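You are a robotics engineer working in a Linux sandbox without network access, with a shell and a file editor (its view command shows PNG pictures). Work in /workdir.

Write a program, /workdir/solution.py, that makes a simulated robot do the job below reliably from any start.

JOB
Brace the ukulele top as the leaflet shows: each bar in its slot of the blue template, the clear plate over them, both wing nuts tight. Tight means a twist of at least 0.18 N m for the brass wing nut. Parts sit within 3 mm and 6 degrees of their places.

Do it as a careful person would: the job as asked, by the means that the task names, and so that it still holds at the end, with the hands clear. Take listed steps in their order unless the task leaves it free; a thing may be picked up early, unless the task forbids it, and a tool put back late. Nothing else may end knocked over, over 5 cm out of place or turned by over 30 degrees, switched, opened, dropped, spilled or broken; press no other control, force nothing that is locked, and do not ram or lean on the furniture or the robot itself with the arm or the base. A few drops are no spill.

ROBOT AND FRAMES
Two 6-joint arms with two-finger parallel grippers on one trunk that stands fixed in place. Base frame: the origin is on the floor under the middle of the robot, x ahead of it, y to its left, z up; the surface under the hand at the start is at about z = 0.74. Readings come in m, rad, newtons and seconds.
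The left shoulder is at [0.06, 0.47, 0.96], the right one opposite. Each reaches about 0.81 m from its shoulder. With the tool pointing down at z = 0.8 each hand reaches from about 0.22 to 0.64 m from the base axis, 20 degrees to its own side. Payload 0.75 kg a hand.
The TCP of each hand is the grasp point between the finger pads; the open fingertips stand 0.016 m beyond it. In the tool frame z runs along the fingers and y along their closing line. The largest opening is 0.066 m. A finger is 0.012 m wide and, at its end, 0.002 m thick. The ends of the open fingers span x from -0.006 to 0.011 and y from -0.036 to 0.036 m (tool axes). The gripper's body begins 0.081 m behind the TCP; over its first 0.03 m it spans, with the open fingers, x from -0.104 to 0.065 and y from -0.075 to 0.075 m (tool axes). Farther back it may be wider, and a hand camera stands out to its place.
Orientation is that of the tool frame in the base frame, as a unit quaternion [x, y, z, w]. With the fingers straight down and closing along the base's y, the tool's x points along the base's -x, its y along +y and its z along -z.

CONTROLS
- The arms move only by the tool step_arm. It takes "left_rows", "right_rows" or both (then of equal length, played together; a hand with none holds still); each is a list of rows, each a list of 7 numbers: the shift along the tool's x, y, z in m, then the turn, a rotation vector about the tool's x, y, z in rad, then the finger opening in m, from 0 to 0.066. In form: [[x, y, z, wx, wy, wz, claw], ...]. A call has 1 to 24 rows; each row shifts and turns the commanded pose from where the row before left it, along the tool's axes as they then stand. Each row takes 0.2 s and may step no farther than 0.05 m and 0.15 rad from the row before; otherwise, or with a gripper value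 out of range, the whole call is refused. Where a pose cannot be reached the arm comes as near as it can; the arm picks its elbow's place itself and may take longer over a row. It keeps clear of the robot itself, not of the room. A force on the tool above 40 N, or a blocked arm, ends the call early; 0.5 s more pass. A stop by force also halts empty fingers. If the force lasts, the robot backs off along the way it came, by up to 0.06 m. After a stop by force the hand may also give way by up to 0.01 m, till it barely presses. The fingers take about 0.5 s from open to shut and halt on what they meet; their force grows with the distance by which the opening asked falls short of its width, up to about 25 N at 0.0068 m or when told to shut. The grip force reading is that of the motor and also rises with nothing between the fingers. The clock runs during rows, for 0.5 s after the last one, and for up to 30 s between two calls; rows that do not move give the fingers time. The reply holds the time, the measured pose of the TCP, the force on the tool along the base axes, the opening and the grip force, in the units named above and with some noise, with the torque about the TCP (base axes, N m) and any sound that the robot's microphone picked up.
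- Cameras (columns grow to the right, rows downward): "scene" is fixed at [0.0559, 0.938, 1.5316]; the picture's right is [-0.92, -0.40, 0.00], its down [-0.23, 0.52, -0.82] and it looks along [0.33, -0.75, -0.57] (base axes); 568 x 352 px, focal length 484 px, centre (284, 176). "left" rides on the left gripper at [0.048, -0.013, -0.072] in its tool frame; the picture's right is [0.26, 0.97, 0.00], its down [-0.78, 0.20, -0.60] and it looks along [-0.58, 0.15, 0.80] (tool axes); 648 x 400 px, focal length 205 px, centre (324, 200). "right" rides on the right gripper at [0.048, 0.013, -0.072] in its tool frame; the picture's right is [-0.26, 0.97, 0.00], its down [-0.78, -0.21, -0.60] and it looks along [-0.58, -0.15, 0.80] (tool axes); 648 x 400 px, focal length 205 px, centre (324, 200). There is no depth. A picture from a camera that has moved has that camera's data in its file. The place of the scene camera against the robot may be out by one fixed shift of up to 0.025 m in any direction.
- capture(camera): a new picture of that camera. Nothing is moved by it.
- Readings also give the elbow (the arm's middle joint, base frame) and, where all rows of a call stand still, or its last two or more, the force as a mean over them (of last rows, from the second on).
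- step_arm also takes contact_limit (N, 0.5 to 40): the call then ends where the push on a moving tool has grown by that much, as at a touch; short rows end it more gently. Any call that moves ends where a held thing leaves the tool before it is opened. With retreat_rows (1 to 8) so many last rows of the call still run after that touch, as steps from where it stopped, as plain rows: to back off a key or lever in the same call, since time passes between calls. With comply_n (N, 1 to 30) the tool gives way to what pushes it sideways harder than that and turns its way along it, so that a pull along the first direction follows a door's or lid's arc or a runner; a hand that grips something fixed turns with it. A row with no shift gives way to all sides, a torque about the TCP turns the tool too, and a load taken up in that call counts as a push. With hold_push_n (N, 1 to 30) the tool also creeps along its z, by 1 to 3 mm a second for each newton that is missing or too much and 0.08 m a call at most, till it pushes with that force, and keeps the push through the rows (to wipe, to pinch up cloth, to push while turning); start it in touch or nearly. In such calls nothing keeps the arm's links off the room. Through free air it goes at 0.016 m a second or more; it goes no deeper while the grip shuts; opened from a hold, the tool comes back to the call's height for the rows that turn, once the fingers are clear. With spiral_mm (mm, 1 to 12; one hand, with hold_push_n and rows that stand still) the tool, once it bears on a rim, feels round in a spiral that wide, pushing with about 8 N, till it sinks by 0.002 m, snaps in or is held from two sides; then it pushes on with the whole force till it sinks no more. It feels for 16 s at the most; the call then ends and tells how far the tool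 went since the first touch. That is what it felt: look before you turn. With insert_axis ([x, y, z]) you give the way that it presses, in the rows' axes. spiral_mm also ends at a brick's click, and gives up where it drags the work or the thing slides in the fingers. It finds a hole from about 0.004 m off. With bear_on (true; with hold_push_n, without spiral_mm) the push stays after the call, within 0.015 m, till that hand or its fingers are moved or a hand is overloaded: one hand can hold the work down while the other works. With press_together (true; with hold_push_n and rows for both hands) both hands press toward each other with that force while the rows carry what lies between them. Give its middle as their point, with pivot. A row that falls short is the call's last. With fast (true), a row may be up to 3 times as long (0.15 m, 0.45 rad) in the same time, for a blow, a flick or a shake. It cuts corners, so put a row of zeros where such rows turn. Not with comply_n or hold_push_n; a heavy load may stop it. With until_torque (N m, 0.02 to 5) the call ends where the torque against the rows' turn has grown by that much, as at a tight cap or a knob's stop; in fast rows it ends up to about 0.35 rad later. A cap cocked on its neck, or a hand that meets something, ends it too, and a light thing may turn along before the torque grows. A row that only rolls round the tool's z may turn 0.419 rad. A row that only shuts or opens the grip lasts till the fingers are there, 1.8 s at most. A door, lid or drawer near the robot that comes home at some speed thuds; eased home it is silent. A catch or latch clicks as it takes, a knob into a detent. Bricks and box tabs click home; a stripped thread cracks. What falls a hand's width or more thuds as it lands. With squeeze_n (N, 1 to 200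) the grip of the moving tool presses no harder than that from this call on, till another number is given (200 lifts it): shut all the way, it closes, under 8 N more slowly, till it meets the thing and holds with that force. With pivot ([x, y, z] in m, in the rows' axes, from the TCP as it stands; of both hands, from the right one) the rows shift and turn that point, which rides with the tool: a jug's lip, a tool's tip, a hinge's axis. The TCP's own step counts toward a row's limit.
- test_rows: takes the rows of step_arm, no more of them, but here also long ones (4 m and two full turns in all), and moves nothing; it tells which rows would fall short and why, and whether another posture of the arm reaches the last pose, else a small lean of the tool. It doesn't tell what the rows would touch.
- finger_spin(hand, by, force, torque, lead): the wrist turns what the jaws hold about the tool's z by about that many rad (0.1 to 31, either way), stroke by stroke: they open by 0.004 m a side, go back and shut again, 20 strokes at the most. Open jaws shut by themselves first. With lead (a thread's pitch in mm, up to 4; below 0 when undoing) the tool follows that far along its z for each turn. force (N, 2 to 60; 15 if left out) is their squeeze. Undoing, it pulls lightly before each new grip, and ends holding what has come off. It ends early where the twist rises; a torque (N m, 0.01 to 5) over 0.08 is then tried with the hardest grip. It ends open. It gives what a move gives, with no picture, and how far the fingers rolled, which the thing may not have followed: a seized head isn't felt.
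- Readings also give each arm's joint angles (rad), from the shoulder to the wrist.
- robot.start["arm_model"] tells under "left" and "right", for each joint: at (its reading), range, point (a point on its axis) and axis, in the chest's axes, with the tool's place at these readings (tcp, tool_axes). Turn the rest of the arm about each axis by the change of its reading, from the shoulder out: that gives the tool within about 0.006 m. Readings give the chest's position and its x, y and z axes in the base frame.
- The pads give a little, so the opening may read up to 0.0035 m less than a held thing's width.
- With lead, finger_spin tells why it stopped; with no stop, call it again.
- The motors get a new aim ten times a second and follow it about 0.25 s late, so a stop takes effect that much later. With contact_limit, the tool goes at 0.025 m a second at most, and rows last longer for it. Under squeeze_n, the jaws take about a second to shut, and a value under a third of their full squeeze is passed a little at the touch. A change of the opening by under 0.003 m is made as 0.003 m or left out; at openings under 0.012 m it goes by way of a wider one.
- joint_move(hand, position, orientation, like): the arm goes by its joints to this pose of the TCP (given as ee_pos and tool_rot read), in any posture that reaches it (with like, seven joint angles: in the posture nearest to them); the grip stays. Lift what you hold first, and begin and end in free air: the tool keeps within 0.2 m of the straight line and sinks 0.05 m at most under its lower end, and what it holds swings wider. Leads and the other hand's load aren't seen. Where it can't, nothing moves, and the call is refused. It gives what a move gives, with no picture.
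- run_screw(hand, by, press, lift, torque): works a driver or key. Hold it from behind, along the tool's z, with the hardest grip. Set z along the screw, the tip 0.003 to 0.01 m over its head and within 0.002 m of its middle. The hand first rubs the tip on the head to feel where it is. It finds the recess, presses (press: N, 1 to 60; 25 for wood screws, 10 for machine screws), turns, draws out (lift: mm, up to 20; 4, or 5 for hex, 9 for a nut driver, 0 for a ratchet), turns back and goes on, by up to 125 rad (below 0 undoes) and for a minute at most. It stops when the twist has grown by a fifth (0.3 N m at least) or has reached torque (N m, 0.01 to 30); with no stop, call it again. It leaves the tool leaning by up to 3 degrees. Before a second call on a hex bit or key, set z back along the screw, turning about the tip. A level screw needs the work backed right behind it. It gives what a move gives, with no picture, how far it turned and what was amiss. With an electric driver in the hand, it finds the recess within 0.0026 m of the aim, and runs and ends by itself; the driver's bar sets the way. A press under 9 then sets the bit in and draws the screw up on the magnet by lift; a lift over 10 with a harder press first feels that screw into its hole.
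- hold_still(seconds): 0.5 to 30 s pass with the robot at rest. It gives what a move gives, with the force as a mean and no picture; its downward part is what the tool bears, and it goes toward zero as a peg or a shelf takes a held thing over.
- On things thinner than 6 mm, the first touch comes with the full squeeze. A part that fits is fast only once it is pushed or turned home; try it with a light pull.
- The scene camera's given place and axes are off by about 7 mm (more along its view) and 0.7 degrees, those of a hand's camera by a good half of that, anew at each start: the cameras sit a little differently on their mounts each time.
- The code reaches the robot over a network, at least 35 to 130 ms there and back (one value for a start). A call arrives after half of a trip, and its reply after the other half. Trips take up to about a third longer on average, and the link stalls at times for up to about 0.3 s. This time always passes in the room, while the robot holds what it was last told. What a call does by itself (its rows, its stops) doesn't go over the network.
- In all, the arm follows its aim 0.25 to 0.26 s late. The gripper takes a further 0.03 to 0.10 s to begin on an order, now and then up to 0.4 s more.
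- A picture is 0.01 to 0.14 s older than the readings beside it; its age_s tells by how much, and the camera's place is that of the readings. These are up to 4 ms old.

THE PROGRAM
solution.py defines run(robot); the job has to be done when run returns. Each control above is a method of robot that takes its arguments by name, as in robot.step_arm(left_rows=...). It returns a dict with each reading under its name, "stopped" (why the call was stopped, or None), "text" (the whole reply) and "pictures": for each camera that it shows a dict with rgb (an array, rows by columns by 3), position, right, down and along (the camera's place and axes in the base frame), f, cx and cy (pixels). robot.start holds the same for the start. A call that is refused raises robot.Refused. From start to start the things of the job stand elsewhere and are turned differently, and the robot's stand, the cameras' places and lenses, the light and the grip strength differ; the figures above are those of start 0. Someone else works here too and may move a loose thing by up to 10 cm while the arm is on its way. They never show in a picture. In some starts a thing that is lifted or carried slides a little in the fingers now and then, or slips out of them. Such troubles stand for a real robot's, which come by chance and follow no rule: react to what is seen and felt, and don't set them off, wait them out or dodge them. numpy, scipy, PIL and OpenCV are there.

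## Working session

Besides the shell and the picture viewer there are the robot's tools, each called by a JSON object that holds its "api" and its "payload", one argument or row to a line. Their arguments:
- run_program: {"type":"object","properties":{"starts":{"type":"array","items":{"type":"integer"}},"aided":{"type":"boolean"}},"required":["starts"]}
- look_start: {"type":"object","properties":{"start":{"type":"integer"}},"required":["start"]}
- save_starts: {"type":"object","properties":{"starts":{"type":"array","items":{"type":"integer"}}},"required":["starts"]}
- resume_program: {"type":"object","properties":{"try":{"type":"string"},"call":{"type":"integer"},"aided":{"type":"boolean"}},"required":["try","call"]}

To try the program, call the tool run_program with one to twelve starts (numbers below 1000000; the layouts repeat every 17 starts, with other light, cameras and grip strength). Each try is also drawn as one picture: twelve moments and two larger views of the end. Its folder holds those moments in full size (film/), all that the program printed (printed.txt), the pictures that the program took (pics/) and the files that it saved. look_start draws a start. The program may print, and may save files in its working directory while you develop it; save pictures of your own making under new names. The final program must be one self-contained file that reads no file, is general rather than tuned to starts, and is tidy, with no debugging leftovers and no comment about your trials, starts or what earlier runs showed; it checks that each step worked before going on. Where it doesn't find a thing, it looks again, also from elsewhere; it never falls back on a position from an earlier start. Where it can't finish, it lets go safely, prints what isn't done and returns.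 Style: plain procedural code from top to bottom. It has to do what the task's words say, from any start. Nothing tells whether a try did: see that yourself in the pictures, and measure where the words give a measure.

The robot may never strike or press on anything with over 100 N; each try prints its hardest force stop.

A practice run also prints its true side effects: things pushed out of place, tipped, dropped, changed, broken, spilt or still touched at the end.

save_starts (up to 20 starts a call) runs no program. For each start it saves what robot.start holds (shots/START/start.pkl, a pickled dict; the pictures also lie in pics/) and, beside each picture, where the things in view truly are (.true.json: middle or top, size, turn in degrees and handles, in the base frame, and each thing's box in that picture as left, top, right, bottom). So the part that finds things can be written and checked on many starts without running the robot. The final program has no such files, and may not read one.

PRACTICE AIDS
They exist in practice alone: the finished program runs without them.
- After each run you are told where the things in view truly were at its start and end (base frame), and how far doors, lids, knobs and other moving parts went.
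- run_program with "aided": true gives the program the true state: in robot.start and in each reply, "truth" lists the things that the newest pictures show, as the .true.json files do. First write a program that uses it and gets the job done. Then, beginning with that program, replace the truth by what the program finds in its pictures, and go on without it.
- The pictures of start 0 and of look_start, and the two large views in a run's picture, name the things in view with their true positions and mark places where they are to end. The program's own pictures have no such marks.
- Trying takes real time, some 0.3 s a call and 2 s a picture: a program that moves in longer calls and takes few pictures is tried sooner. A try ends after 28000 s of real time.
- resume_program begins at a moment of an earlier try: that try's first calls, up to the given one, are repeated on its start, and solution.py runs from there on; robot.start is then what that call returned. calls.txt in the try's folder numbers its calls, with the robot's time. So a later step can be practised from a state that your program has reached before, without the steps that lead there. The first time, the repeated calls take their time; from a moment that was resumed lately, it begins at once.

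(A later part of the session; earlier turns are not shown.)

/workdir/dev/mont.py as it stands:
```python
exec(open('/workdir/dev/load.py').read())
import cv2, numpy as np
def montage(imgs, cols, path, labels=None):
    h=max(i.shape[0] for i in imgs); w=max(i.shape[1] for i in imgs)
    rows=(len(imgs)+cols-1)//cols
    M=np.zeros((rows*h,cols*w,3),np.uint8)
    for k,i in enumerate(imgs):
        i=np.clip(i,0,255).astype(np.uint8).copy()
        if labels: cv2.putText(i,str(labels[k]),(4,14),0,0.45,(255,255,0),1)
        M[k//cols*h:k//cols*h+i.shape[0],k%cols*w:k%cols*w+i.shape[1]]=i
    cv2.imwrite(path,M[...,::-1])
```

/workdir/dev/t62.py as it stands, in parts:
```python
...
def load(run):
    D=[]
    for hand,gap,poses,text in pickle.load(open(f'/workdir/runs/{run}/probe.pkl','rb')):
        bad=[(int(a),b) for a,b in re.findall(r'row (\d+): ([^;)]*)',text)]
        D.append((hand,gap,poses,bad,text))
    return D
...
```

```bash
cd /workdir; cat src/50_job.py; cat build.sh; cat runs/031_start104/printed.txt; cat runs/031_start108/printed.txt
```

```text
# ---------------------------------------------------------------- the bars

SEATED = 36.4 * MM                          # height of a bar's middle in its slot


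def slot_poses(number):
    _, x, y, heading, _, _ = SLOTS[number]
    return [(np.array([x * MM, y * MM, SEATED]), about_z((heading + end) * DEG)) for end in (0, 180)]


def take_aim(thing, target, offset):
    """Hold a part near its target and see how it and the jig truly stand. Returns the target in the world."""
    hand = thing["hand"]
    travel(hand, shifted(compose(compose(JOB["place"], target), thing["grip"]), offset))
    view = look(hand)
    inspect_grip(thing, view)
    jig = sight_jig(view)
    log("aim", jig and show(jig), true_near("bracing jig", np.zeros(3)))
    return compose(jig or JOB["place"], target)


def drop_into_slot(bar, target):
    """Loosen the fingers on a bar just over its slot and shuffle it sideways till its front end drops in.
    Then push that end against the slot's end, and let the rear one drop."""
    hand, cage = bar["hand"], 2 * HALF[bar["kind"]][1] + 0.7 * MM
    slot = take_aim(bar, target, 0.016 * target[1][:, 1] + 0.022 * UP)
    grip, ahead = bar["grip"], np.sign(bar["grip"][1][0, 0])

    def at(along, across, height):
        return compose(compose(slot, (np.array([ahead * along, across, height]) * MM, np.eye(3))), grip)

    def path(alongs, acrosses, heights):
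        return [joints_for(hand, at(*step)) for step in np.broadcast(alongs, acrosses, heights)]

    sway = np.sin(np.arange(1, 16) * np.pi / 5)
    settle(hand, at(-2, 0, 9), 0.008 * UP)
    follow(hand, path(-2, 0, [7.5, 6]))
    log("  above", difference(tool(hand), at(0, 0, 0))[:3] @ slot[1] * [ahead, 1, 1] * 1000, show(grip))
    bar.update(hand=None, pose=compose(JOB["place"], target))
    set_fingers(hand, cage)
    follow(hand, path(-2, 0, [4, 3]) + path(np.linspace(-2, -1, 15), 3 * sway, 2.5))
    set_fingers(hand, 0)
    log("  shut", ARM[hand]["gap"] * 1000, difference(tool(hand), at(0, 0, 0))[:3] @ slot[1] * [ahead, 1, 1] * 1000)
    follow(hand, path(np.linspace(0, 4, 5), 0, 2.5), rest=1)
    log("  pushed", ARM[hand]["gap"] * 1000, difference(tool(hand), at(0, 0, 0))[:3] @ slot[1] * [ahead, 1, 1] * 1000)
    set_fingers(hand, cage)
    follow(hand, path(np.linspace(3.5, 3, 10), -2.5 * sway[:10], 2.5))
    withdraw(hand, cage + 7 * MM)


def seat_margin(views, number):
    """By how much the views suit a bar that is down in this slot better than one with either end up,
    or an empty slot. Only what stands above the template shows."""
    kind = SLOTS[number][0]
    slot, corners = slot_poses(number)[0], SHAPES[kind][0]
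    views, shares = best_views(views, spine(kind, slot), 4), []
    if len(views) < 2:
        return -1.0
    for end, rise in ((0, 0.0), (1, 2.05 * MM), (-1, 2.05 * MM), (0, -8.5 * MM)):
        pose = compose(slot, (np.array([1.5 * MM * end, 0, rise]), about_y(-end * rise / HALF[kind][0])))
        crest = corners + np.outer(np.maximum(TEMPLATE_TOP - carry(pose, corners)[:, 2], 0), UP)
        spread = spread_of(slot, (0.5 + abs(end), 0.5, 0.3), (2, 0.3, 0.5))
        shares.append(fit_body(views, [crest], pose, tint_of(kind), (3, 2, 2), spread, slack=0.3 * MM)[1])
    log("seated?", number, shares[0], np.array(shares[1:]), true_near(kind, slot[0]), show(slot))
    return shares[0] - max(*shares[1:], 0.6)


def jig_views(hand, pose, distance=0.14, swing=0.0):
    """Views of a spot on the jig from two sides, in the jig's frame."""
    return [on_jig(view) for view in look_from_both_sides(hand, compose(JOB["place"], pose), distance, swing)]


def is_seated(hand, number):
    """Look at a slot, and again if in doubt, to tell whether its bar is down in it."""
    views = []
    for distance, swing, enough in ((0.14, 0.0, 0.05), (0.125, 0.6, 0.03), (0.125, -0.6, 0.0)):
        views += jig_views(hand, slot_poses(number)[0], distance, swing)
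        margin = seat_margin(views, number)
        if margin > enough or (margin < -0.08 and swing):
            break
    return margin > 0


def seat_bar(number):
    kind = SLOTS[number][0]
    bar, target = bring(kind, slot_poses(number))
    hand = bar["hand"]
    drop_into_slot(bar, target)
    JOB["filled"].append(number)
    try:
        seated = is_seated(hand, number)
    finally:
        JOB["filled"].remove(number)
    if not seated:
        raise Setback(f"the {kind} did not drop into its slot")
    bar.update(done=True, pose=compose(JOB["place"], target), slot=number)
    JOB["filled"].append(number)
    mark("bar seated")


def check_bars():
    """Look at all the bars once more before they are covered, and put right any that has been shifted."""
    views = []
    for y in (0.08, -0.05):
        spot = np.array([0, y, SEATED]), about_z(np.pi / 2 * (y > 0))
        views += jig_views(nearer_hand(spot[0]), spot, 0.17)
    for number in range(len(SLOTS)):
        hand = nearer_hand(slot_poses(number)[0][0])
        if number in JOB["filled"] and seat_margin(views, number) < 0.03 and not is_seated(hand, number):
            next(bar for bar in JOB["things"] if bar["done"] and bar["slot"] == number).update(done=False)
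            JOB["filled"].remove(number)
        if number not in JOB["filled"]:
            seat_bar(number)
    mark("bars checked")


# ---------------------------------------------------------------- the plate and the nuts

PLATE_ON_BARS, NUT_LANDED, NUT_HOME = 59.9 * MM, 65 * MM, 59.5 * MM
PITCH = 1 * MM
TIGHT = 0.45                                # N m as read: the twist asked for, with room for the wrist's friction


def dithered(thing, target, miss):
    """The hand's pose for a part at this target on the jig, a little off after each miss."""
    reach, angle = min(miss, 1) * (0.6 + 0.15 * miss) * MM, 2.4 * (miss + 4 * thing["tries"])
    swing = 2 * reach * np.sin(1.7 * angle)
    return compose(nudged(target, np.array([reach * np.cos(angle), reach * np.sin(angle), 0, 0, 0, swing])), thing["grip"])


def lower_onto_studs(hand, pose, depth):
    """Lower the hand to depth under a pose at which its part is level with the studs' tops.
    False if the part comes to bear on them."""
    settle(hand, shifted(pose, 5 * MM * UP), 0.008 * UP, 0.8 * MM)
    return sink(hand, pose, np.r_[np.arange(3.5, -5, -1.2) * MM, np.arange(-7 * MM, -depth - MM, -2 * MM)])


def watch_plate(plate):
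    """The pose of the held plate in the jig's frame, as its own hand and the free one see it."""
    hand, watcher = plate["hand"], OTHER[plate["hand"]]
    spot = carry(JOB["place"], np.array([0, 0.06 * SIDE[watcher], STUD_TOP]))
    sights = [unit(np.array([x, -0.4 * SIDE[watcher], -1])) for x in (0.7, -0.5)]
    views = [view for sight in sights for view in look_at(watcher, spot, 0.19, bearing(watcher, spot), sight)]
    park(watcher)
    views = [on_jig(view) for view in views + [look(hand)]]
    if ARM[hand]["gap"] < 3 * MM:
        raise Setback("the plate has slipped out")
    held = compose(invert(JOB["place"]), pose_of(plate))
    pose, share = examine(views, "plate", [compose(held, (np.zeros(3), about_y(angle * DEG))) for angle in range(-9, 10, 3)])
    log("watched", len(views), share, show(pose), "held", show(held), "jig", show(JOB["place"]), true_near("plate", pose[0]), true_near("bracing jig", pose[0]))
    if share < 0.45:
        raise Setback("the plate does not show in the fingers")
    plate["grip"] = compose(invert(compose(JOB["place"], pose)), tool(hand))
    return pose


def lay_plate():
    """Lower the plate over both studs, and let go only once both its ends are seen to be on them."""
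    level = STUD_TOP - PLATE_SHEET[0, 2]
    plate, target = bring("plate", [(level * UP, about_z(angle * DEG)) for angle in (90, -90)])
    hand, holes = plate["hand"], np.outer([-STUD_Y, STUD_Y], [1, 0, 0])
    take_aim(plate, target, 0.025 * UP)
    for miss in range(6):
        watch_plate(plate)
        mark("aimed")
        if lower_onto_studs(hand, dithered(plate, compose(JOB["place"], target), miss), 13 * MM):
            off = carry(watch_plate(plate), holes) - carry(target, holes)
            log("holes", off.ravel() * 1000)
            if off[:, 2].max() < -5 * MM and abs(off[:, :2]).max() < 4.5 * MM:
                break
        glide(hand, shifted(aim_of(hand), (level + 0.014 - pose_of(plate)[0][2]) * UP), 3 * MM)
    else:
        raise Setback("the plate does not go over the studs")
    glide(hand, shifted(aim_of(hand), (PLATE_ON_BARS - pose_of(plate)[0][2]) * UP), 3 * MM)
    seat = PLATE_ON_BARS * UP, target[1]
    plate.update(hand=None, pose=compose(JOB["place"], seat))
    withdraw(hand, 32 * MM)
    tilted = [nudged(seat, np.r_[0, 0, abs(angle) * STUD_Y, angle, 0, 0]) for angle in np.arange(-5, 5.1, 2.5) * DEG]
    pose, share = examine(jig_views(hand, seat, 0.2), "plate", tilted + [shifted(seat, 0.024 * UP)])
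    off = abs(spine("plate", pose) - spine("plate", seat)).max(0)
    log("plate laid", share, off * 1000, show(pose), true_near("plate", pose[0]))
    if share < 0.45 or off.max() > 5.5 * MM:
        plate["pose"] = compose(JOB["place"], pose)
        raise Setback("the plate does not lie flat on the bars")
    plate.update(done=True, pose=compose(JOB["place"], seat))
    mark("plate laid")


def see_nut(hand, nut):
    """Look at a nut on its stud, and note its height and heading."""
    foot, views = np.array([0, nut["stud"]]), []
    poses = [(np.r_[foot, z * MM], about_z(angle * DEG)) for angle in range(0, 180, 12) for z in (60, 66, 73)]
    for swing in (np.pi / 4, -np.pi / 4):
        views += jig_views(hand, (np.r_[foot, nut["pose"][0][2]], np.eye(3)), 0.13, swing)
        pose, share = examine(views, "wing nut", poses, 1.5 * MM)
        log("nut seen", share, show(pose), true_near("wing nut", pose[0]))
        if share > 0.45 and norm(pose[0][:2] - foot) < 3 * MM:
            nut["pose"] = compose(JOB["place"], (np.r_[foot, pose[0][2]], about_z(heading_of(pose))))
            return
    forget(nut)
    raise Setback("the wing nut is not on its stud")


def set_nut(y):
    """Put a loose wing nut on the stud at this y."""
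    targets = [(np.array([0, y, STUD_TOP + HALF["wing nut"][2]]), about_z(angle * DEG)) for angle in range(0, 360, 45)]
    nut, target = bring("wing nut", targets)
    hand = nut["hand"]
    for miss in range(4):
        pose = dithered(nut, take_aim(nut, target, 0.016 * UP), miss)
        mark("aimed")
        if lower_onto_studs(hand, pose, 9 * MM):
            nut.update(pose=compose(JOB["place"], (np.array([0, y, NUT_LANDED]), target[1])), hand=None, done=True, stud=y)
            withdraw(hand, 27 * MM)
            return nut
        glide(hand, shifted(pose, 0.012 * UP), 3 * MM)
    nut["regrip"] = True
    raise Setback("the wing nut does not go over the stud")


def nut_on(hand):
    """The wing nut on the stud at this hand's side, as it now stands. One is put there if need be."""
    y = SIDE[hand] * STUD_Y
    nut = next((thing for thing in JOB["things"] if thing.get("stud") == y), None) or set_nut(y)
    see_nut(hand, nut)
    mark("nut on")
    return nut


def roll_wrist(hand, angle, pace, **options):
    """Turn the wrist alone, clockwise for a positive angle."""
    count = int(abs(angle) / pace) + 1
    return follow(hand, [ARM[hand]["goal"] + np.eye(6)[5] * angle * (i + 1) / count for i in range(count)], **options)


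def wind_wrist(hand, angle):
    """Turn the commanded wrist angle alone, so that the hand neither lifts nor presses what it twists."""
    play(hand, [inverse(hand, ARM[hand]["command"]) + np.eye(6)[5] * angle])
    return ARM[hand]["torque"][2]


def run_down(hand, nut, strokes):
    """Turn a nut by so many half turns at most. True, with the nut still in the fingers, if it comes to bear."""
    arm, pose = ARM[hand], nut["pose"]
    holds = [compose(pose, grip) for price, grip, _, _ in grips("wing nut", UP) if price < 1e-6]
    hold = min(holds, key=lambda hold: abs(joints_for(hand, hold)[5] + 0.6))
    travel(hand, shifted(hold, 0.035 * UP), 27 * MM)
    found, share = refine("wing nut", pose, look(hand), 0.5 * MM)
    hold = shifted(hold, (found[0] - pose[0]) * [1, 1, 0] * (share > 0.45) - 0.7 * MM * UP)
    lowest = hold[0][2] + min(NUT_HOME - pose[0][2], 0)
    settle(hand, shifted(hold, 0.018 * UP))
    close_in(hand, hold)
    for stroke in range(strokes):
        if norm(hold[0] - tool(hand)[0]) > 1.5 * MM and stroke:
            settle(hand, hold, 0.008 * UP, tries=2)
        set_fingers(hand, 0, rest=0)
        if not 11 * MM < arm["gap"] < 17 * MM:
            withdraw(hand, 44 * MM)
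            raise Setback("the fingers missed the wing nut's hub")
        sweep = 1.3 - arm["goal"][5]
        free = roll_wrist(hand, sweep, 0.2, until_torque=0.15)
        log("  stroke", stroke, free, arm["gap"] * 1000, (tool(hand)[0] - hold[0]) * 1000, arm["torque"])
        if not free:
            return True
        set_fingers(hand, 44 * MM, rest=0)
        roll_wrist(hand, -np.pi, 0.4)
        hold = np.r_[hold[0][:2], max(hold[0][2] - PITCH * sweep / (2 * np.pi), lowest)], about_z(np.pi - sweep) @ hold[1]
    withdraw(hand, 44 * MM)
    return False


def snug_nut(hand):
    """Run a nut nearly down, so that the plate stays level when the other one is tightened."""
    nut = nut_on(hand)
    if run_down(hand, nut, min(int(2 * (nut["pose"][0][2] - NUT_HOME) / PITCH), 12)):
        withdraw(hand, 44 * MM)
        square_up(hand)
    mark("nut snug")


def tighten_nut(hand):
    """Turn a nut till it bears on the plate, and then on, little by little, till it is tight.
    Returns the angle between its wings as they stood before and after."""
    nut, twist = nut_on(hand), 0.0
    before = heading_of(nut["pose"])
    if not run_down(hand, nut, 26):
        raise Setback("the wing nut does not come to bear")
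    mark("nut bears")
    while twist < TIGHT and ARM[hand]["q"][5] < JOINT_HIGH[5] - 0.2:
        twist = wind_wrist(hand, 0.04 if twist < 0.3 else 0.02)
        log("  twist", twist, ARM[hand]["q"][5], ARM[hand]["gap"] * 1000, ARM[hand]["force"])
    wind_wrist(hand, -0.06)
    withdraw(hand, 44 * MM)
    square_up(hand)
    if twist < TIGHT:
        raise Setback("the wing nut is not tight yet")
    see_nut(hand, nut)
    if nut["pose"][0][2] > NUT_LANDED - 1.5 * MM:
        raise Setback("the wing nut has not come down on the plate")
    mark("nut tight")
    return abs((heading_of(nut["pose"]) - before + np.pi / 2) % np.pi - np.pi / 2)


def confirm_nuts():
    """Tightening one nut may ease the other. Try them in turn, till both take the twist without turning much."""
    firm = 0
    for hand in HANDS * 4:
        firm = firm + 1 if tighten_nut(hand) < 20 * DEG else 0
        if firm == 2:
            return
    raise Setback("the wing nuts keep slackening")


# ---------------------------------------------------------------- the job

def recover():
    """After a setback: note what has slipped from the fingers, and get the hands clear of the work."""
    for hand in HANDS:
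        load = load_of(hand)
        if load:
            set_fingers(hand, 0)
        if load and ARM[hand]["gap"] < 3 * MM:
            forget(load)
            load = None
        if tool(hand)[0][2] < 0.12:
            withdraw(hand, 0 if load else ARM[hand]["gap"] + 8 * MM * (ARM[hand]["opening"] < ARM[hand]["gap"]))
        if not ARM[hand]["squared"]:
            (square_up if load else park)(hand)
        if load and "bottle" in load["kind"]:
            stand_bottle(load, load["pose"][0])


def let_go():
    """Put down whatever is held, and take both hands away."""
    recover()
    for hand in HANDS:
        load = load_of(hand)
        if load:
            put_down(load, choose_spot(load, [], any_side=True) or load["pose"])
    return_bottles()
    for hand in HANDS:
        park(hand)


def persist(name, step, *arguments, tries=10):
    """Try a step till it works. False if it never does."""
    for attempt in range(tries):
        try:
            if attempt:
                recover()
            step(*arguments)
            return True
        except Exception as trouble:
            print(f"{name}: {trouble}")
            log("SETBACK", name, trouble, "" if isinstance(trouble, Setback) else traceback.format_exc())
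    return False


def run(robot):
    begin(robot)
    steps = [("finding the jig and the parts", get_ready)]
    steps += [(f"{slot[0]} in slot {number + 1}", seat_bar, number) for number, slot in enumerate(SLOTS)]
    steps += [("bottles back in place", return_bottles), ("check of the bars", check_bars), ("clear plate", lay_plate)]
    steps += [("right wing nut on its stud", nut_on, "right"), ("left wing nut on its stud", nut_on, "left"),
              ("right wing nut run down", snug_nut, "right"), ("left wing nut tight", tighten_nut, "left"),
              ("right wing nut tight", tighten_nut, "right"), ("check of both wing nuts", confirm_nuts)]
    while steps and persist(*steps[0]):
        steps.pop(0)
    clear = persist("taking the hands away", let_go, tries=3)
    undone = [step[0] for step in steps] + ["taking the hands away"] * (not clear)
    print("Not done: " + "; ".join(undone) if undone else "Done: the top is braced and both wing nuts are tight.")
#!/bin/sh
# usage: [FROM=run:call] build.sh main.py  (dev build with hooks)
cd /workdir && cat src/[0-8]*.py "$@" dev/hook.py > solution.py
python3 - >> solution.py <<'P'
import os,pickle,base64,zlib
f=os.environ.get('FROM'); s=''
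if f:
    r,n=f.split(':'); s=base64.b64encode(zlib.compress(pickle.load(open(f'/workdir/runs/{r}/rec.pkl','rb'))['marks'][int(n)])).decode()
print(f'STATE = "{s}"')
P
python3 -m py_compile solution.py && wc -l solution.py
right wing nut on its stud: the wing nut is not where it was seen
left wing nut on its stud: neither hand can get at the wing nut
left wing nut on its stud: neither hand can get at the wing nut
left wing nut on its stud: neither hand can get at the wing nut
left wing nut on its stud: neither hand can get at the wing nut
left wing nut on its stud: neither hand can get at the wing nut
left wing nut on its stud: neither hand can get at the wing nut
left wing nut on its stud: neither hand can get at the wing nut
left wing nut on its stud: neither hand can get at the wing nut
left wing nut on its stud: neither hand can get at the wing nut
left wing nut on its stud: neither hand can get at the wing nut
Not done: left wing nut on its stud; right wing nut run down; left wing nut tight; right wing nut tight; check of both wing nuts
long brace in slot 3: the left arm stopped: stopped in row 22 (left hand): the held thing left the tool; the commanded pose is now the measured one
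long brace in slot 4: the fingers missed the long brace
long brace in slot 4: the fingers missed the long brace
bottles back in place: the cleaner bottle cannot be moved
bottles back in place: the cleaner bottle cannot be moved
bottles back in place: the cleaner bottle cannot be moved
bottles back in place: the cleaner bottle cannot be moved
bottles back in place: the cleaner bottle cannot be moved
bottles back in place: the cleaner bottle cannot be moved
bottles back in place: the cleaner bottle cannot be moved
bottles back in place: the cleaner bottle cannot be moved
bottles back in place: the cleaner bottle cannot be moved
bottles back in place: the cleaner bottle cannot be moved
taking the hands away: the cleaner bottle cannot be moved
taking the hands away: the cleaner bottle cannot be moved
taking the hands away: the cleaner bottle cannot be moved
Not done: bottles back in place; check of the bars; clear plate; right wing nut on its stud; left wing nut on its stud; right wing nut run down; left wing nut tight; right wing nut tight; check of both wing nuts; taking the hands away
```

```bash
cd /workdir; ls runs/031_start104 runs/031_start104/film | head -40; python3 - <<'P'
import pickle,glob
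f=sorted(glob.glob('shots/*/start.pkl'))[0]
s=pickle.load(open(f,'rb'))
import pprint
pprint.pprint(s['arm_model']['right'])
P
cat dev/all.py | head -60; cat dev/t66.py; cat dev/hook.py
```

```text
runs/031_start104:
calls.txt
film
film.png
pics
printed.txt
solution.py

runs/031_start104/film:
00_0s.png
01_45s.png
02_106s.png
03_183s.png
04_258s.png
05_361s.png
06_588s.png
07_840s.png
08_1040s.png
09_1219s.png
10_1504s.png
11_1713s.png
{'at': [0.92136, 0.35378, 0.0, 1.2987, -0.00017, 1.50552, 0.9156],
 'axis': [[0.0, 0.0, 1.0],
          [-0.7964, 0.6047, 0.0],
          [0.0, 0.0, 0.0],
          [-0.7964, 0.6047, 0.0],
          [0.6027, 0.7938, -0.0815],
          [-0.7964, 0.6047, -0.0003],
          [-0.0096, -0.0131, -0.9999]],
 'point': [[0.06, -0.47, -0.048],
           [0.06, -0.47, 0.0],
           [0.06, -0.47, 0.0],
           [0.1566, -0.3427, 0.2608],
           [0.2772, -0.184, 0.2445],
           [0.3374, -0.1046, 0.2363],
           [0.3364, -0.106, 0.1316]],
 'range': [[-3.05433, 3.05433],
           [-1.81514, 1.22173],
           [0.0, 0.0],
           [0.03491, 3.10669],
           [-3.05433, 3.05433],
           [-1.8326, 2.19911],
           [-3.05433, 3.05433]],
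 'slides': [False, False, False, False, False, False, False],
 'tcp': [0.3356, -0.1072, 0.0366],
 'tool_axes': [[-0.9999, -0.0049, 0.0089],
               [-0.005, 0.9999, -0.0131],
               [-0.0088, -0.0131, -0.9999]]}
import os
os.environ['OMP_NUM_THREADS']='1'; os.environ['OPENBLAS_NUM_THREADS']='1'
exec(open('/workdir/dev/mont.py').read())
src(*sorted(glob.glob('/workdir/src/[0-8]*.py')))
def log(*a): print(*a)
def use(run):
    R=load(run+'/' if False else run); ARM.clear(); ARM.update(R['arm']); JOB.clear(); JOB.update(R['job']); return R
def surv(s):
    V,a,j,T=pickle.load(open(f'/workdir/dev/s{s}.pkl','rb')); ARM.clear(); ARM.update(a); JOB.clear(); JOB.update(j)
    for v in V: v['rgb']=v['rgb'].astype(np.float32); v['clear']=clear_of_fingers(v)
    return V,T
def draw(v,parts,pose,k=4,r=None,pts=None,col=(0,255,0)):
    P,px,n=outline(v,parts,pose,2); c=px.mean(0); r=r or int(np.abs(px-c).max()+12)
    M=np.array([[k,0,k*(r-c[0])],[0,k,k*(r-c[1])]]); im=cv2.warpAffine(v['rgb'],M,(2*r*k,2*r*k),flags=cv2.INTER_CUBIC)
    for p in px: cv2.circle(im,tuple(np.round(M@[*p,1]).astype(int)),1,col,-1)
    for p in (pts if pts is not None else []): cv2.circle(im,tuple(np.round(M@[*p,1]).astype(int)),1,(255,0,255),-1)
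    return im
def show(pose):
    a = pose[1]
    return f"({pose[0][0]*1000:.1f},{pose[0][1]*1000:.1f},{pose[0][2]*1000:.1f} y{np.degrees(np.arctan2(a[1,0],a[0,0])):.1f} p{np.degrees(np.arcsin(a[2,0])):.1f} r{np.degrees(np.arctan2(a[2,1],a[2,2])):.1f})"
true_near=lambda *a: None
# dry run of the planner from recorded surveys
exec(open('/workdir/dev/all.py').read())
def log(*a): pass
rng=np.random.default_rng(int(sys.argv[1]))
def jitter(kind,grip):
    p=invert(grip); return invert(nudged(p,np.r_[rng.normal(0,1.2*MM),0,rng.normal(0,0.8*MM),rng.normal(0,0.5*DEG),rng.normal(0,1.0*DEG),0]))
def dry(thing,targets):
    kind=thing['kind']; out=[]
    for regrips in range(5):
        limit=DETOUR*(1+regrips+2*(kind=='plate'))
        if not thing['hand']:
            price,hand,*hold=choose_grip(thing,lambda hand,grip: outlook(hand,kind,grip,targets,limit))
            if hand is None: return out+['NOGRIP']
            thing['tries']+=1
            thing.update(hand=hand,grip=jitter(kind,squared(kind,hold[0],hold[1]*0+ (2*HALF[kind][1]-PAD_GIVE if abs(hold[0][1][1,1])>.8 else 2*HALF[kind][2]-PAD_GIVE) if kind in BARS else None)))
            out.append('%s%.1f'%(hand[0].upper(),price))
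        price,target=placing(thing['hand'],kind,thing['grip'],targets)
        if price<limit+1 and not thing.get('regrip'): thing.update(hand=None,pose=target,done=True); return out
        spot=choose_spot(thing,targets)
        if spot is None and kind in BARS and not thing.get('regrip'):
            try:
                pose,grip,_=choose_meeting(thing)
            except Setback: return out+['NOMEET']
            thing.update(hand=OTHER[thing['hand']],grip=jitter(kind,squared(kind,grip)),regrip=True); out.append('handover')
            spot=choose_spot(thing,targets)
        if spot is None:
            out.append('ANYSIDE'); spot=choose_spot(thing,targets,any_side=True)
        if spot is None: return out+['NOSPOT']
        out.append('put(%.0f,%.0f t%.0f)'%(spot[0][0]*1000,spot[0][1]*1000,np.degrees(np.arctan2(spot[1][2,1],spot[1][2,2]))))
        flat=grounded(kind,spot) if kind!='wing nut' or spot[1][2,2]<0.7 else resting(kind,spot[0],heading_of(spot))
        thing.update(hand=None,pose=flat,regrip=False)
    return out+['NOHOLD']
for run in sys.argv[2:]:
    R=use(run); t0=time.time()
    v=next(v for v in R['views'] if len(v['things'])>=8)
    JOB.update(things=[dict(t) for t in v['things']],place=HERE,filled=[],barren=[])
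    for b in JOB['bottles']: b.update(hand=None)
    for h in HANDS: ARM[h]['barred']=[]; ARM[h]['gap']=0.009; ARM[h]['q']=inverse(h,rest_pose(h))
    res=[]
    def go(kind,targets):
        c=loose(kind)
        if not c: res.append('?'); return
        th=max(c,key=lambda thing: (thing["pose"][1][2, 2] > 0.9, thing["share"]))
        for h in HANDS: ARM[h]['gap']={'wing nut':0.0139,'plate':0.019}.get(kind,2*HALF[kind][1]-PAD_GIVE)
        o=dry(th,targets); res.append(' '.join(o))
        if not th['done']: th.update(done=True,hand=None,pose=targets[0])
    for n in range(7): go(SLOTS[n][0],slot_poses(n))
    level=STUD_TOP-PLATE_SHEET[0,2]
    go('plate',[(level*UP,about_z(a*DEG)) for a in (90,-90)])
    for t in JOB['things']:
        if t['kind']=='plate': t['pose']=(PLATE_ON_BARS*UP,t['pose'][1])
    for y in (-STUD_Y,STUD_Y): go('wing nut',[(np.array([0,y,STUD_TOP+HALF['wing nut'][2]]),about_z(a*DEG)) for a in range(0,360,45)])
    print(run,int(run.split('start')[1])%17,'%.0fs'%(time.time()-t0),' | '.join(res),flush=True)


# ---- dev hooks
import pickle, time, traceback, base64, zlib
DEV = {"views": [], "calls": [], "log": open("log.txt", "w"), "truth": None, "clock": 0, "seen": {}, "marks": {}, "base": 0}
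np.set_printoptions(linewidth=200, suppress=True, precision=2)
def log(*a):
    if not a: return
    print(f"[{DEV['base'] + len(DEV['calls'])} {DEV['clock']:.0f}s]", *[round(float(x), 3) if isinstance(x, float) else x for x in a], file=DEV["log"], flush=True)
def mark(name=""):
    n = DEV["base"] + len(DEV["calls"])
    DEV["marks"][n] = pickle.dumps((n, ARM, {k: v for k, v in JOB.items() if k != "robot"}, DEV.get("origin"), DEV["seen"]))
    log("MARK", name)
def resumed(robot):
    if not STATE: return False
    n, a, j, DEV["origin"], DEV["seen"] = pickle.loads(zlib.decompress(base64.b64decode(STATE)))
    ARM.update(a); JOB.update(j); JOB["robot"] = robot; DEV["base"] = n
    return True
def truths(t):
    for x in t or []:
        if "size" in x and x["name"] == "bracing jig" and DEV.get("origin") is None: DEV["origin"] = np.array([*x["centre"][:2], 0.74])
    return [x for x in t or [] if "size" in x]
def true_near(kind, p):
    name = {"wing nut": "brass wing nut", "plate": "clear clamping plate"}.get(kind, kind)
    c = [(np.array(x["centre"]) - DEV["origin"], x["yaw"], x["tilt"]) for x in DEV["truth"] or [] if x["name"] == name]
    if not c: return None
    c = min(c, key=lambda x: norm(x[0] - p))
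    return f"({c[0][0]*1000:.0f},{c[0][1]*1000:.0f},{c[0][2]*1000:.0f} y{c[1]:.0f} T{c[2]})"
def show(pose):
    a = pose[1]
    return f"({pose[0][0]*1000:.1f},{pose[0][1]*1000:.1f},{pose[0][2]*1000:.1f} y{np.degrees(np.arctan2(a[1,0],a[0,0])):.1f} p{np.degrees(np.arcsin(a[2,0])):.1f} r{np.degrees(np.arctan2(a[2,1],a[2,2])):.1f})"
class Rec:
    def __init__(s, r): s.r = r; s.start = r.start; s.Refused = r.Refused; DEV["truth"] = truths(r.start.get("truth"))
    def __getattr__(s, n):
        def f(**k):
            try: o = getattr(s.r, n)(**k)
            except s.Refused as e:
                log("REFUSED", n, e); raise
            if o.get("truth") is not None: DEV["truth"] = truths(o["truth"])
            DEV["clock"] = o.get("clock", DEV["clock"])
            d = dict(o)
            d["pictures"] = {c: {**p, "rgb": cv2.imencode(".png", p["rgb"])[1]} for c, p in d["pictures"].items()} if n == "capture" else None
            DEV["calls"].append((n, k, d))
            if o.get("stopped"): log("STOPPED", n, o["stopped"])
            extra = [l for l in o.get("text", "").split("\n") if not l.startswith(("clock", "left_", "right_", "chest", "left joints", "right joints"))]
            if extra and n != "capture": log("TEXT", n, " | ".join(extra)[:500])
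            return o
        return f
_look = look
def look(hand):
    v = _look(hand)
    DEV["views"].append({**{a: b for a, b in v.items() if a in ("hand", "f", "q", "centre", "gap", "camera")}, "call": len(DEV["calls"]) - 1, "n": DEV["base"] + len(DEV["calls"]), "tag": DEV.get("tag"),
                         "tools": {h: tool(h) for h in HANDS}, "gaps": {h: ARM[h]["gap"] for h in HANDS}, "mount": camera_mount(hand), "truth": DEV["truth"],
                         "things": [dict(t) for t in JOB["things"]], "place": JOB["place"], "filled": list(JOB["filled"])})
    return v
_run = run
def run(robot):
    t = time.time()
    try: _run(Rec(robot))
    except Exception:
        log(traceback.format_exc()); print(traceback.format_exc()[-400:])
    mark("end")
    log("real time", time.time() - t, "cpu", time.process_time(), "MB", __import__("resource").getrusage(0).ru_maxrss / 1e3)
    pickle.dump({"start": robot.start, "calls": DEV["calls"], "views": DEV["views"], "arm": ARM, "job": {k: v for k, v in JOB.items() if k != "robot"}, "marks": DEV["marks"], "origin": DEV.get("origin")}, open("rec.pkl", "wb"))
```

```bash
cd /workdir; cat src/27_find.py; cat dev/final.py
```

```text
# ---------------------------------------------------------------- finding the parts

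BENCH = ((-0.145, 0.36), (-0.29, 0.39))     # where parts may lie
PARTS = ["plate", "long cross bar", "short cross bar"] + ["long brace"] * 3 + ["short brace"] * 2 + ["wing nut"] * 2


def on_base(points):
    return abs(ground(points) - BASE_TOP) < MM


def tint_of(kind, point=None):
    """The tint under which a part's surroundings read higher than the part."""
    if kind == "wing nut":
        return np.array([-0.7, -0.3, 1, -0.6])
    if "brace" not in kind:
        return np.array([-1.5, 1, 0.5, 0])
    return np.array([1.5, -1, -0.5, 0] if point is not None and on_base(point) else [-1.5, 0.8, 0.5, -0.2])


def standout(views, grid, tint):
    """How far each point of a grid differs in warmth from its surroundings, in all views at once."""
    total, least, weight = np.zeros(grid.shape[:2]), np.ones(grid.shape[:2]), np.full(grid.shape[:2], 1e-3)
    either_way = on_base(grid)
    for view in views:
        pixels, ray = project(view, grid), view["camera"][0] - grid
        length = norm(ray)
        valid = (sample(view["clear"], pixels) > 0.99) & (ray[..., 2] > 0.45 * length) & (length < 0.36)
        if valid.any():
            shade = tones(sample(smoothed(view), pixels)) @ tint
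            shade = np.clip(np.where(valid, shade, np.median(shade[valid])) * 100 + 160, 0, 255).astype(np.uint8)
            warmer = cv2.medianBlur(shade, 23) - shade.astype(float)
            warmer = np.clip((np.where(either_way, abs(warmer), warmer) - 2) / 12, 0, 1)
            share = valid * (0.2 * ray[..., 2] / length ** 2) ** 2
            total, weight, least = total + share * warmer, weight + share, np.where(valid, np.minimum(least, warmer), least)
    image = total / weight * (0.6 + 0.4 * np.sqrt(least))
    rims = np.maximum(np.percentile(image, 45, axis=0)[None], np.percentile(image, 55, axis=1)[:, None])
    return ndimage.grey_closing(np.maximum(image - 1.2 * rims, 0), 4).astype(np.float32)


def patches(image, grid, kind):
    """Oblong patches of a part's size that stand out in an image: (spot, heading), strongest first."""
    length, width = (26 * MM, 12 * MM) if kind == "wing nut" else (2 * HALF[kind][0], max(2 * HALF[kind][1], 9 * MM))
    cell = grid[1, 0, 0] - grid[0, 0, 0]
    axis = np.arange(-int(length / 2 / cell) - 11, int(length / 2 / cell) + 12) * cell
    offsets, responses = level_grid(axis, axis, 0.0), []
    headings = np.arange(0, 180, 6 if length > 0.06 else 12) * DEG
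    for heading in headings:
        along, across, _ = np.moveaxis(offsets @ about_z(heading), -1, 0)
        zones = [(abs(along) < length / 2) & (abs(across) < width / 2),
                 (abs(along) < length / 2) & (abs(abs(across) - width / 2 - 7 * MM) < 3 * MM),
                 (abs(abs(along) - length / 2 - 8 * MM) < 5 * MM) & (abs(across) < width / 2)]
        kernel = sum(weight * zone / zone.sum() for weight, zone in zip((1, -0.7, -0.7), zones))
        responses.append(cv2.filter2D(image, -1, kernel.astype(np.float32), borderType=cv2.BORDER_CONSTANT))
    best, which = np.max(responses, 0), np.argmax(responses, 0)
    peaks = np.argwhere((best == ndimage.maximum_filter(best, 13)) & (best > 0.1))
    return [(grid[i, j], headings[which[i, j]]) for i, j in sorted(peaks, key=lambda index: -best[tuple(index)])]


def height_of(kind, axes):
    """How high a part's origin is over its lowest point when it is turned so."""
    return -(bulk_of(kind) @ axes[2]).min()


def resting(kind, spot, heading, roll=0.0):
    """The pose of a part that lies at this spot, propped up by any step under it."""
    along = np.linspace(-1, 1, 12) * HALF[kind][0]
    floor = ground(spot + along[:, None] * about_z(heading)[:, 0])
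    slopes = (floor[6:, None] - floor[:6]) / (along[6:, None] - along[:6])
    heights = floor[:6] - slopes * along[:6]
    best = np.argmax(heights)
    return (np.r_[spot[:2], heights.flat[best] + height_of(kind, about_x(roll))],
            about_z(heading) @ about_y(-np.arctan(slopes.flat[best])) @ about_x(roll))


def grounded(kind, pose):
    """A fitted pose, made exact where the part lies flat on a level top."""
    for roll in (0, 125, -125) if kind == "wing nut" else (0, 90, 180, 270):
        flat = resting(kind, pose[0], heading_of(pose), roll * DEG)
        sag = abs(spine(kind, flat) - spine(kind, pose))[:, 2].max()
        if abs(flat[1][2, 0]) < 1e-6 and sag < 3.5 * MM and norm(difference(flat, pose)[3:]) < (9 if kind == "wing nut" else 20) * DEG:
            return flat
    return pose


def guesses(kind, spot, heading):
    """The ways in which a part may lie about this spot and heading."""
    if kind == "wing nut":
        return [resting(kind, spot, swing * DEG, roll * DEG) for swing in range(0, 180, 20) for roll in (0, 90, -90, 125, -125)]
    swings = np.arange(-2, 3) * 2.5 * MM / HALF[kind][0]
    rolls = [0] if kind == "plate" else range(0, 360, 45)
    return [resting(kind, spot, heading + swing, roll * DEG) for swing in swings for roll in rolls]


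def spine(kind, pose):
    return carry(pose, np.outer(np.linspace(-1, 1, 11) * HALF[kind][0], [1, 0, 0]))


def best_views(views, points, count):
    """The nearest and fullest views of these points, from directions that differ."""
    views = [view for view in views if sample(view["clear"], project(view, points)).mean() > 0.6]
    rays, chosen = [view["camera"][0] - points.mean(0) for view in views], []
    ranges = [norm(ray) / sample(view["clear"], project(view, points)).mean() ** 2 for view, ray in zip(views, rays)]
    while len(chosen) < min(count, len(views)):
        costs = [far * (1 + sum(max(0.0, 0.5 - norm(unit(ray) - unit(rays[j]))) for j in chosen)) for far, ray in zip(ranges, rays)]
        chosen.append(min(set(range(len(views))) - set(chosen), key=costs.__getitem__))
    return [views[i] for i in chosen]


def spread_of(pose, shifts, turns):
    """The covariance of a pose that may be out by these mm along, and degrees about, its own axes."""
    axes = np.kron(np.eye(2), pose[1])
    return axes * np.r_[np.array(shifts) * MM, np.array(turns) * DEG] ** 2 @ axes.T


def tone_at(views, points):
    """The middle tones at these points, in each view that has them in sight."""
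    found = []
    for view in views:
        pixels = project(view, points)
        seen = sample(view["clear"], pixels) > 0.99
        found.append(np.median(tones(sample(view["rgb"], pixels[seen])), 0) if seen.any() else np.full(4, np.nan))
    return np.array(found)


def middle_of(values, otherwise):
    return np.median(values[np.isfinite(values)]) if np.isfinite(values).any() else otherwise


def doubt_of(views, kind, pose):
    """From 0 to 1: how far the colour belies the kind, or runs on past an end, as along a rim."""
    if kind == "wing nut":
        yellow = tone_at(views, carry(pose, cylinder(5.5, [-2]))) @ [0, 1, -1, 0.6]
        return np.clip((0.6 - middle_of(yellow, 1)) / 0.2, 0, 1)
    doubts = []
    for end in (1, -1):
        inner = tone_at(views, carry(pose, np.outer(np.linspace(0.2, 0.85, 6) * end * HALF[kind][0], [1, 0, 0])))
        past = tone_at(views, carry(pose, np.outer(end * (HALF[kind][0] + np.arange(5, 11) * MM), [1, 0, 0])))
        redness, step = middle_of(inner @ [1, -1, 0, 0], 0.3), middle_of(norm((inner - past)[:, :3]), 1)
        if "cross" in kind:
            doubts += [(0.33 - redness) / 0.08, (0.2 - step) / 0.1]
        else:
            doubts += [(redness - 0.3) / 0.08, (0.35 - step) / 0.2 * (kind != "plate")]
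    return np.clip(max(doubts), 0, 1)


def examine(views, kind, poses, reach=6 * MM):
    """The pose near one of those given at which a part best fits the views, and its share."""
    if not views:
        return poses[0], 0.0
    along, across = (np.arange(-end, end + MM, 1.5 * MM) for end in (reach * (4 if kind == "plate" else 1), reach))
    heights = (-6, -3, 0, 3, 6) if reach > 15 * MM else (-3, 0, 3)
    shifts = np.vstack([level_grid(along, across, z * MM).reshape(-1, 3) for z in heights]) @ about_z(heading_of(poses[0])).T
    tint, turns = tint_of(kind, poses[0][0]), {"wing nut": (12, 12, 12), "plate": (0.5, 2, 3)}.get(kind, (12, 5, 5))
    found = []
    for _, start in search_body(views, SHAPES[kind], poses, tint, shifts)[:4]:
        pose, share, _ = fit_body(views, SHAPES[kind], start, tint, (4, 3, 2, 2), spread_of(start, (4, 4, 3), turns))
        found.append((pose, share - 0.3 * doubt_of(views, kind, pose) - 0.05 * (pose[1][2, 2] < 0.9)))
    return max(found, key=lambda fit: fit[1])


def missing():
    known = [thing["kind"] for thing in JOB["things"]]
    return [kind for kind in dict.fromkeys(PARTS) if known.count(kind) < PARTS.count(kind)]


def overlaps(kind, pose):
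    """True if a part at this pose would lie within something else, or where none was felt."""
    return (np.mean(distances(spine(kind, pose), obstacles()) < 1.5 * MM) > 0.3
            or any(norm(pose[0] - spot) < 8 * MM for spot in JOB["barren"]))


def search_bench(views, least):
    """Add the missing parts that fit the views by at least this share to the known things."""
    for kind in missing():
        cell, rise = (3 * MM, 20 * MM) if kind == "plate" else (1.5 * MM, 6 * MM)
        grid = level_grid(np.arange(*BENCH[0], cell), np.arange(*BENCH[1], cell), 0.0)
        grid[..., 2] = ground(grid) + rise
        image = standout(views, grid, tint_of(kind))
        image *= distances(grid.reshape(-1, 3), obstacles()).reshape(image.shape) > 2 * MM
        for edge in carry(JOB["place"], JIG_POINTS):
            cv2.circle(image, [int(index) for index in (edge - grid[0, 0])[1::-1] / cell], 3, 0, -1)
        found = []
        for spot, heading in patches(image, grid, kind)[:20]:
            pose = resting(kind, spot, heading)
            near = best_views(views, spine(kind, pose), 3)
            if len(near) > 1 and not overlaps(kind, pose):
                found.append(examine(near, kind, guesses(kind, spot, heading), 4 * cell))
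                log("candidate", kind, show(found[-1][0]), found[-1][1])
                if found[-1][1] > 0.8:
                    enter(kind, *found.pop())
            if kind not in missing():
                break
        for pose, share in sorted(found, key=lambda fit: -fit[1]):
            if share > least + 0.1 * on_base(pose[0]):
                enter(kind, pose, share)


def enter(kind, pose, share):
    if kind in missing() and not overlaps(kind, pose):
        JOB["things"].append({"kind": kind, "pose": grounded(kind, pose), "share": share,
                              "hand": None, "grip": None, "done": False, "tries": 0})
import ast,glob,re,sys
parts=[open(f).read().strip('\n') for f in sorted(glob.glob('/workdir/src/[0-8]*.py'))]
text='\n\n\n'.join(parts)+'\n'
text=''.join(l for l in text.splitlines(True) if not re.match(r'\s*(log|mark)\(',l))
text=re.sub(r'\n{4,}','\n\n\n',text)
tree=ast.parse(text)
loads={n.id for n in ast.walk(tree) if isinstance(n,ast.Name) and isinstance(n.ctx,ast.Load)}
top=set()
for n in tree.body:
    if isinstance(n,(ast.FunctionDef,ast.ClassDef)): top.add(n.name)
    elif isinstance(n,ast.Assign): top|={x.id for t in n.targets for x in ast.walk(t) if isinstance(x,ast.Name)}
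    elif isinstance(n,(ast.Import,ast.ImportFrom)): top|={(a.asname or a.name) for a in n.names}
print('unused top', top-loads)
import builtins
for f in [n for n in tree.body if isinstance(n,ast.FunctionDef)]:
    st={x.id for x in ast.walk(f) if isinstance(x,ast.Name) and isinstance(x.ctx,ast.Store)}|{a.arg for x in ast.walk(f) if isinstance(x,ast.arguments) for a in x.args+[x.vararg,x.kwarg] if a}|{x.name for x in ast.walk(f) if isinstance(x,(ast.FunctionDef,ast.ExceptHandler)) and x is not f and x.name}
    ld={x.id for x in ast.walk(f) if isinstance(x,ast.Name) and isinstance(x.ctx,ast.Load)}
    if st-ld-{'_'}: print('unused in',f.name,st-ld-{'_'})
    if ld-st-top-set(dir(builtins)): print('UNDEFINED in',f.name,ld-st-top-set(dir(builtins)))
    if st&top: print('shadows in',f.name,st&top)
out=sys.argv[1] if len(sys.argv)>1 else '/workdir/v/final.py'
open(out,'w').write(text); print(out,len(text.splitlines()),'lines; longest',max(map(len,text.splitlines())))
```

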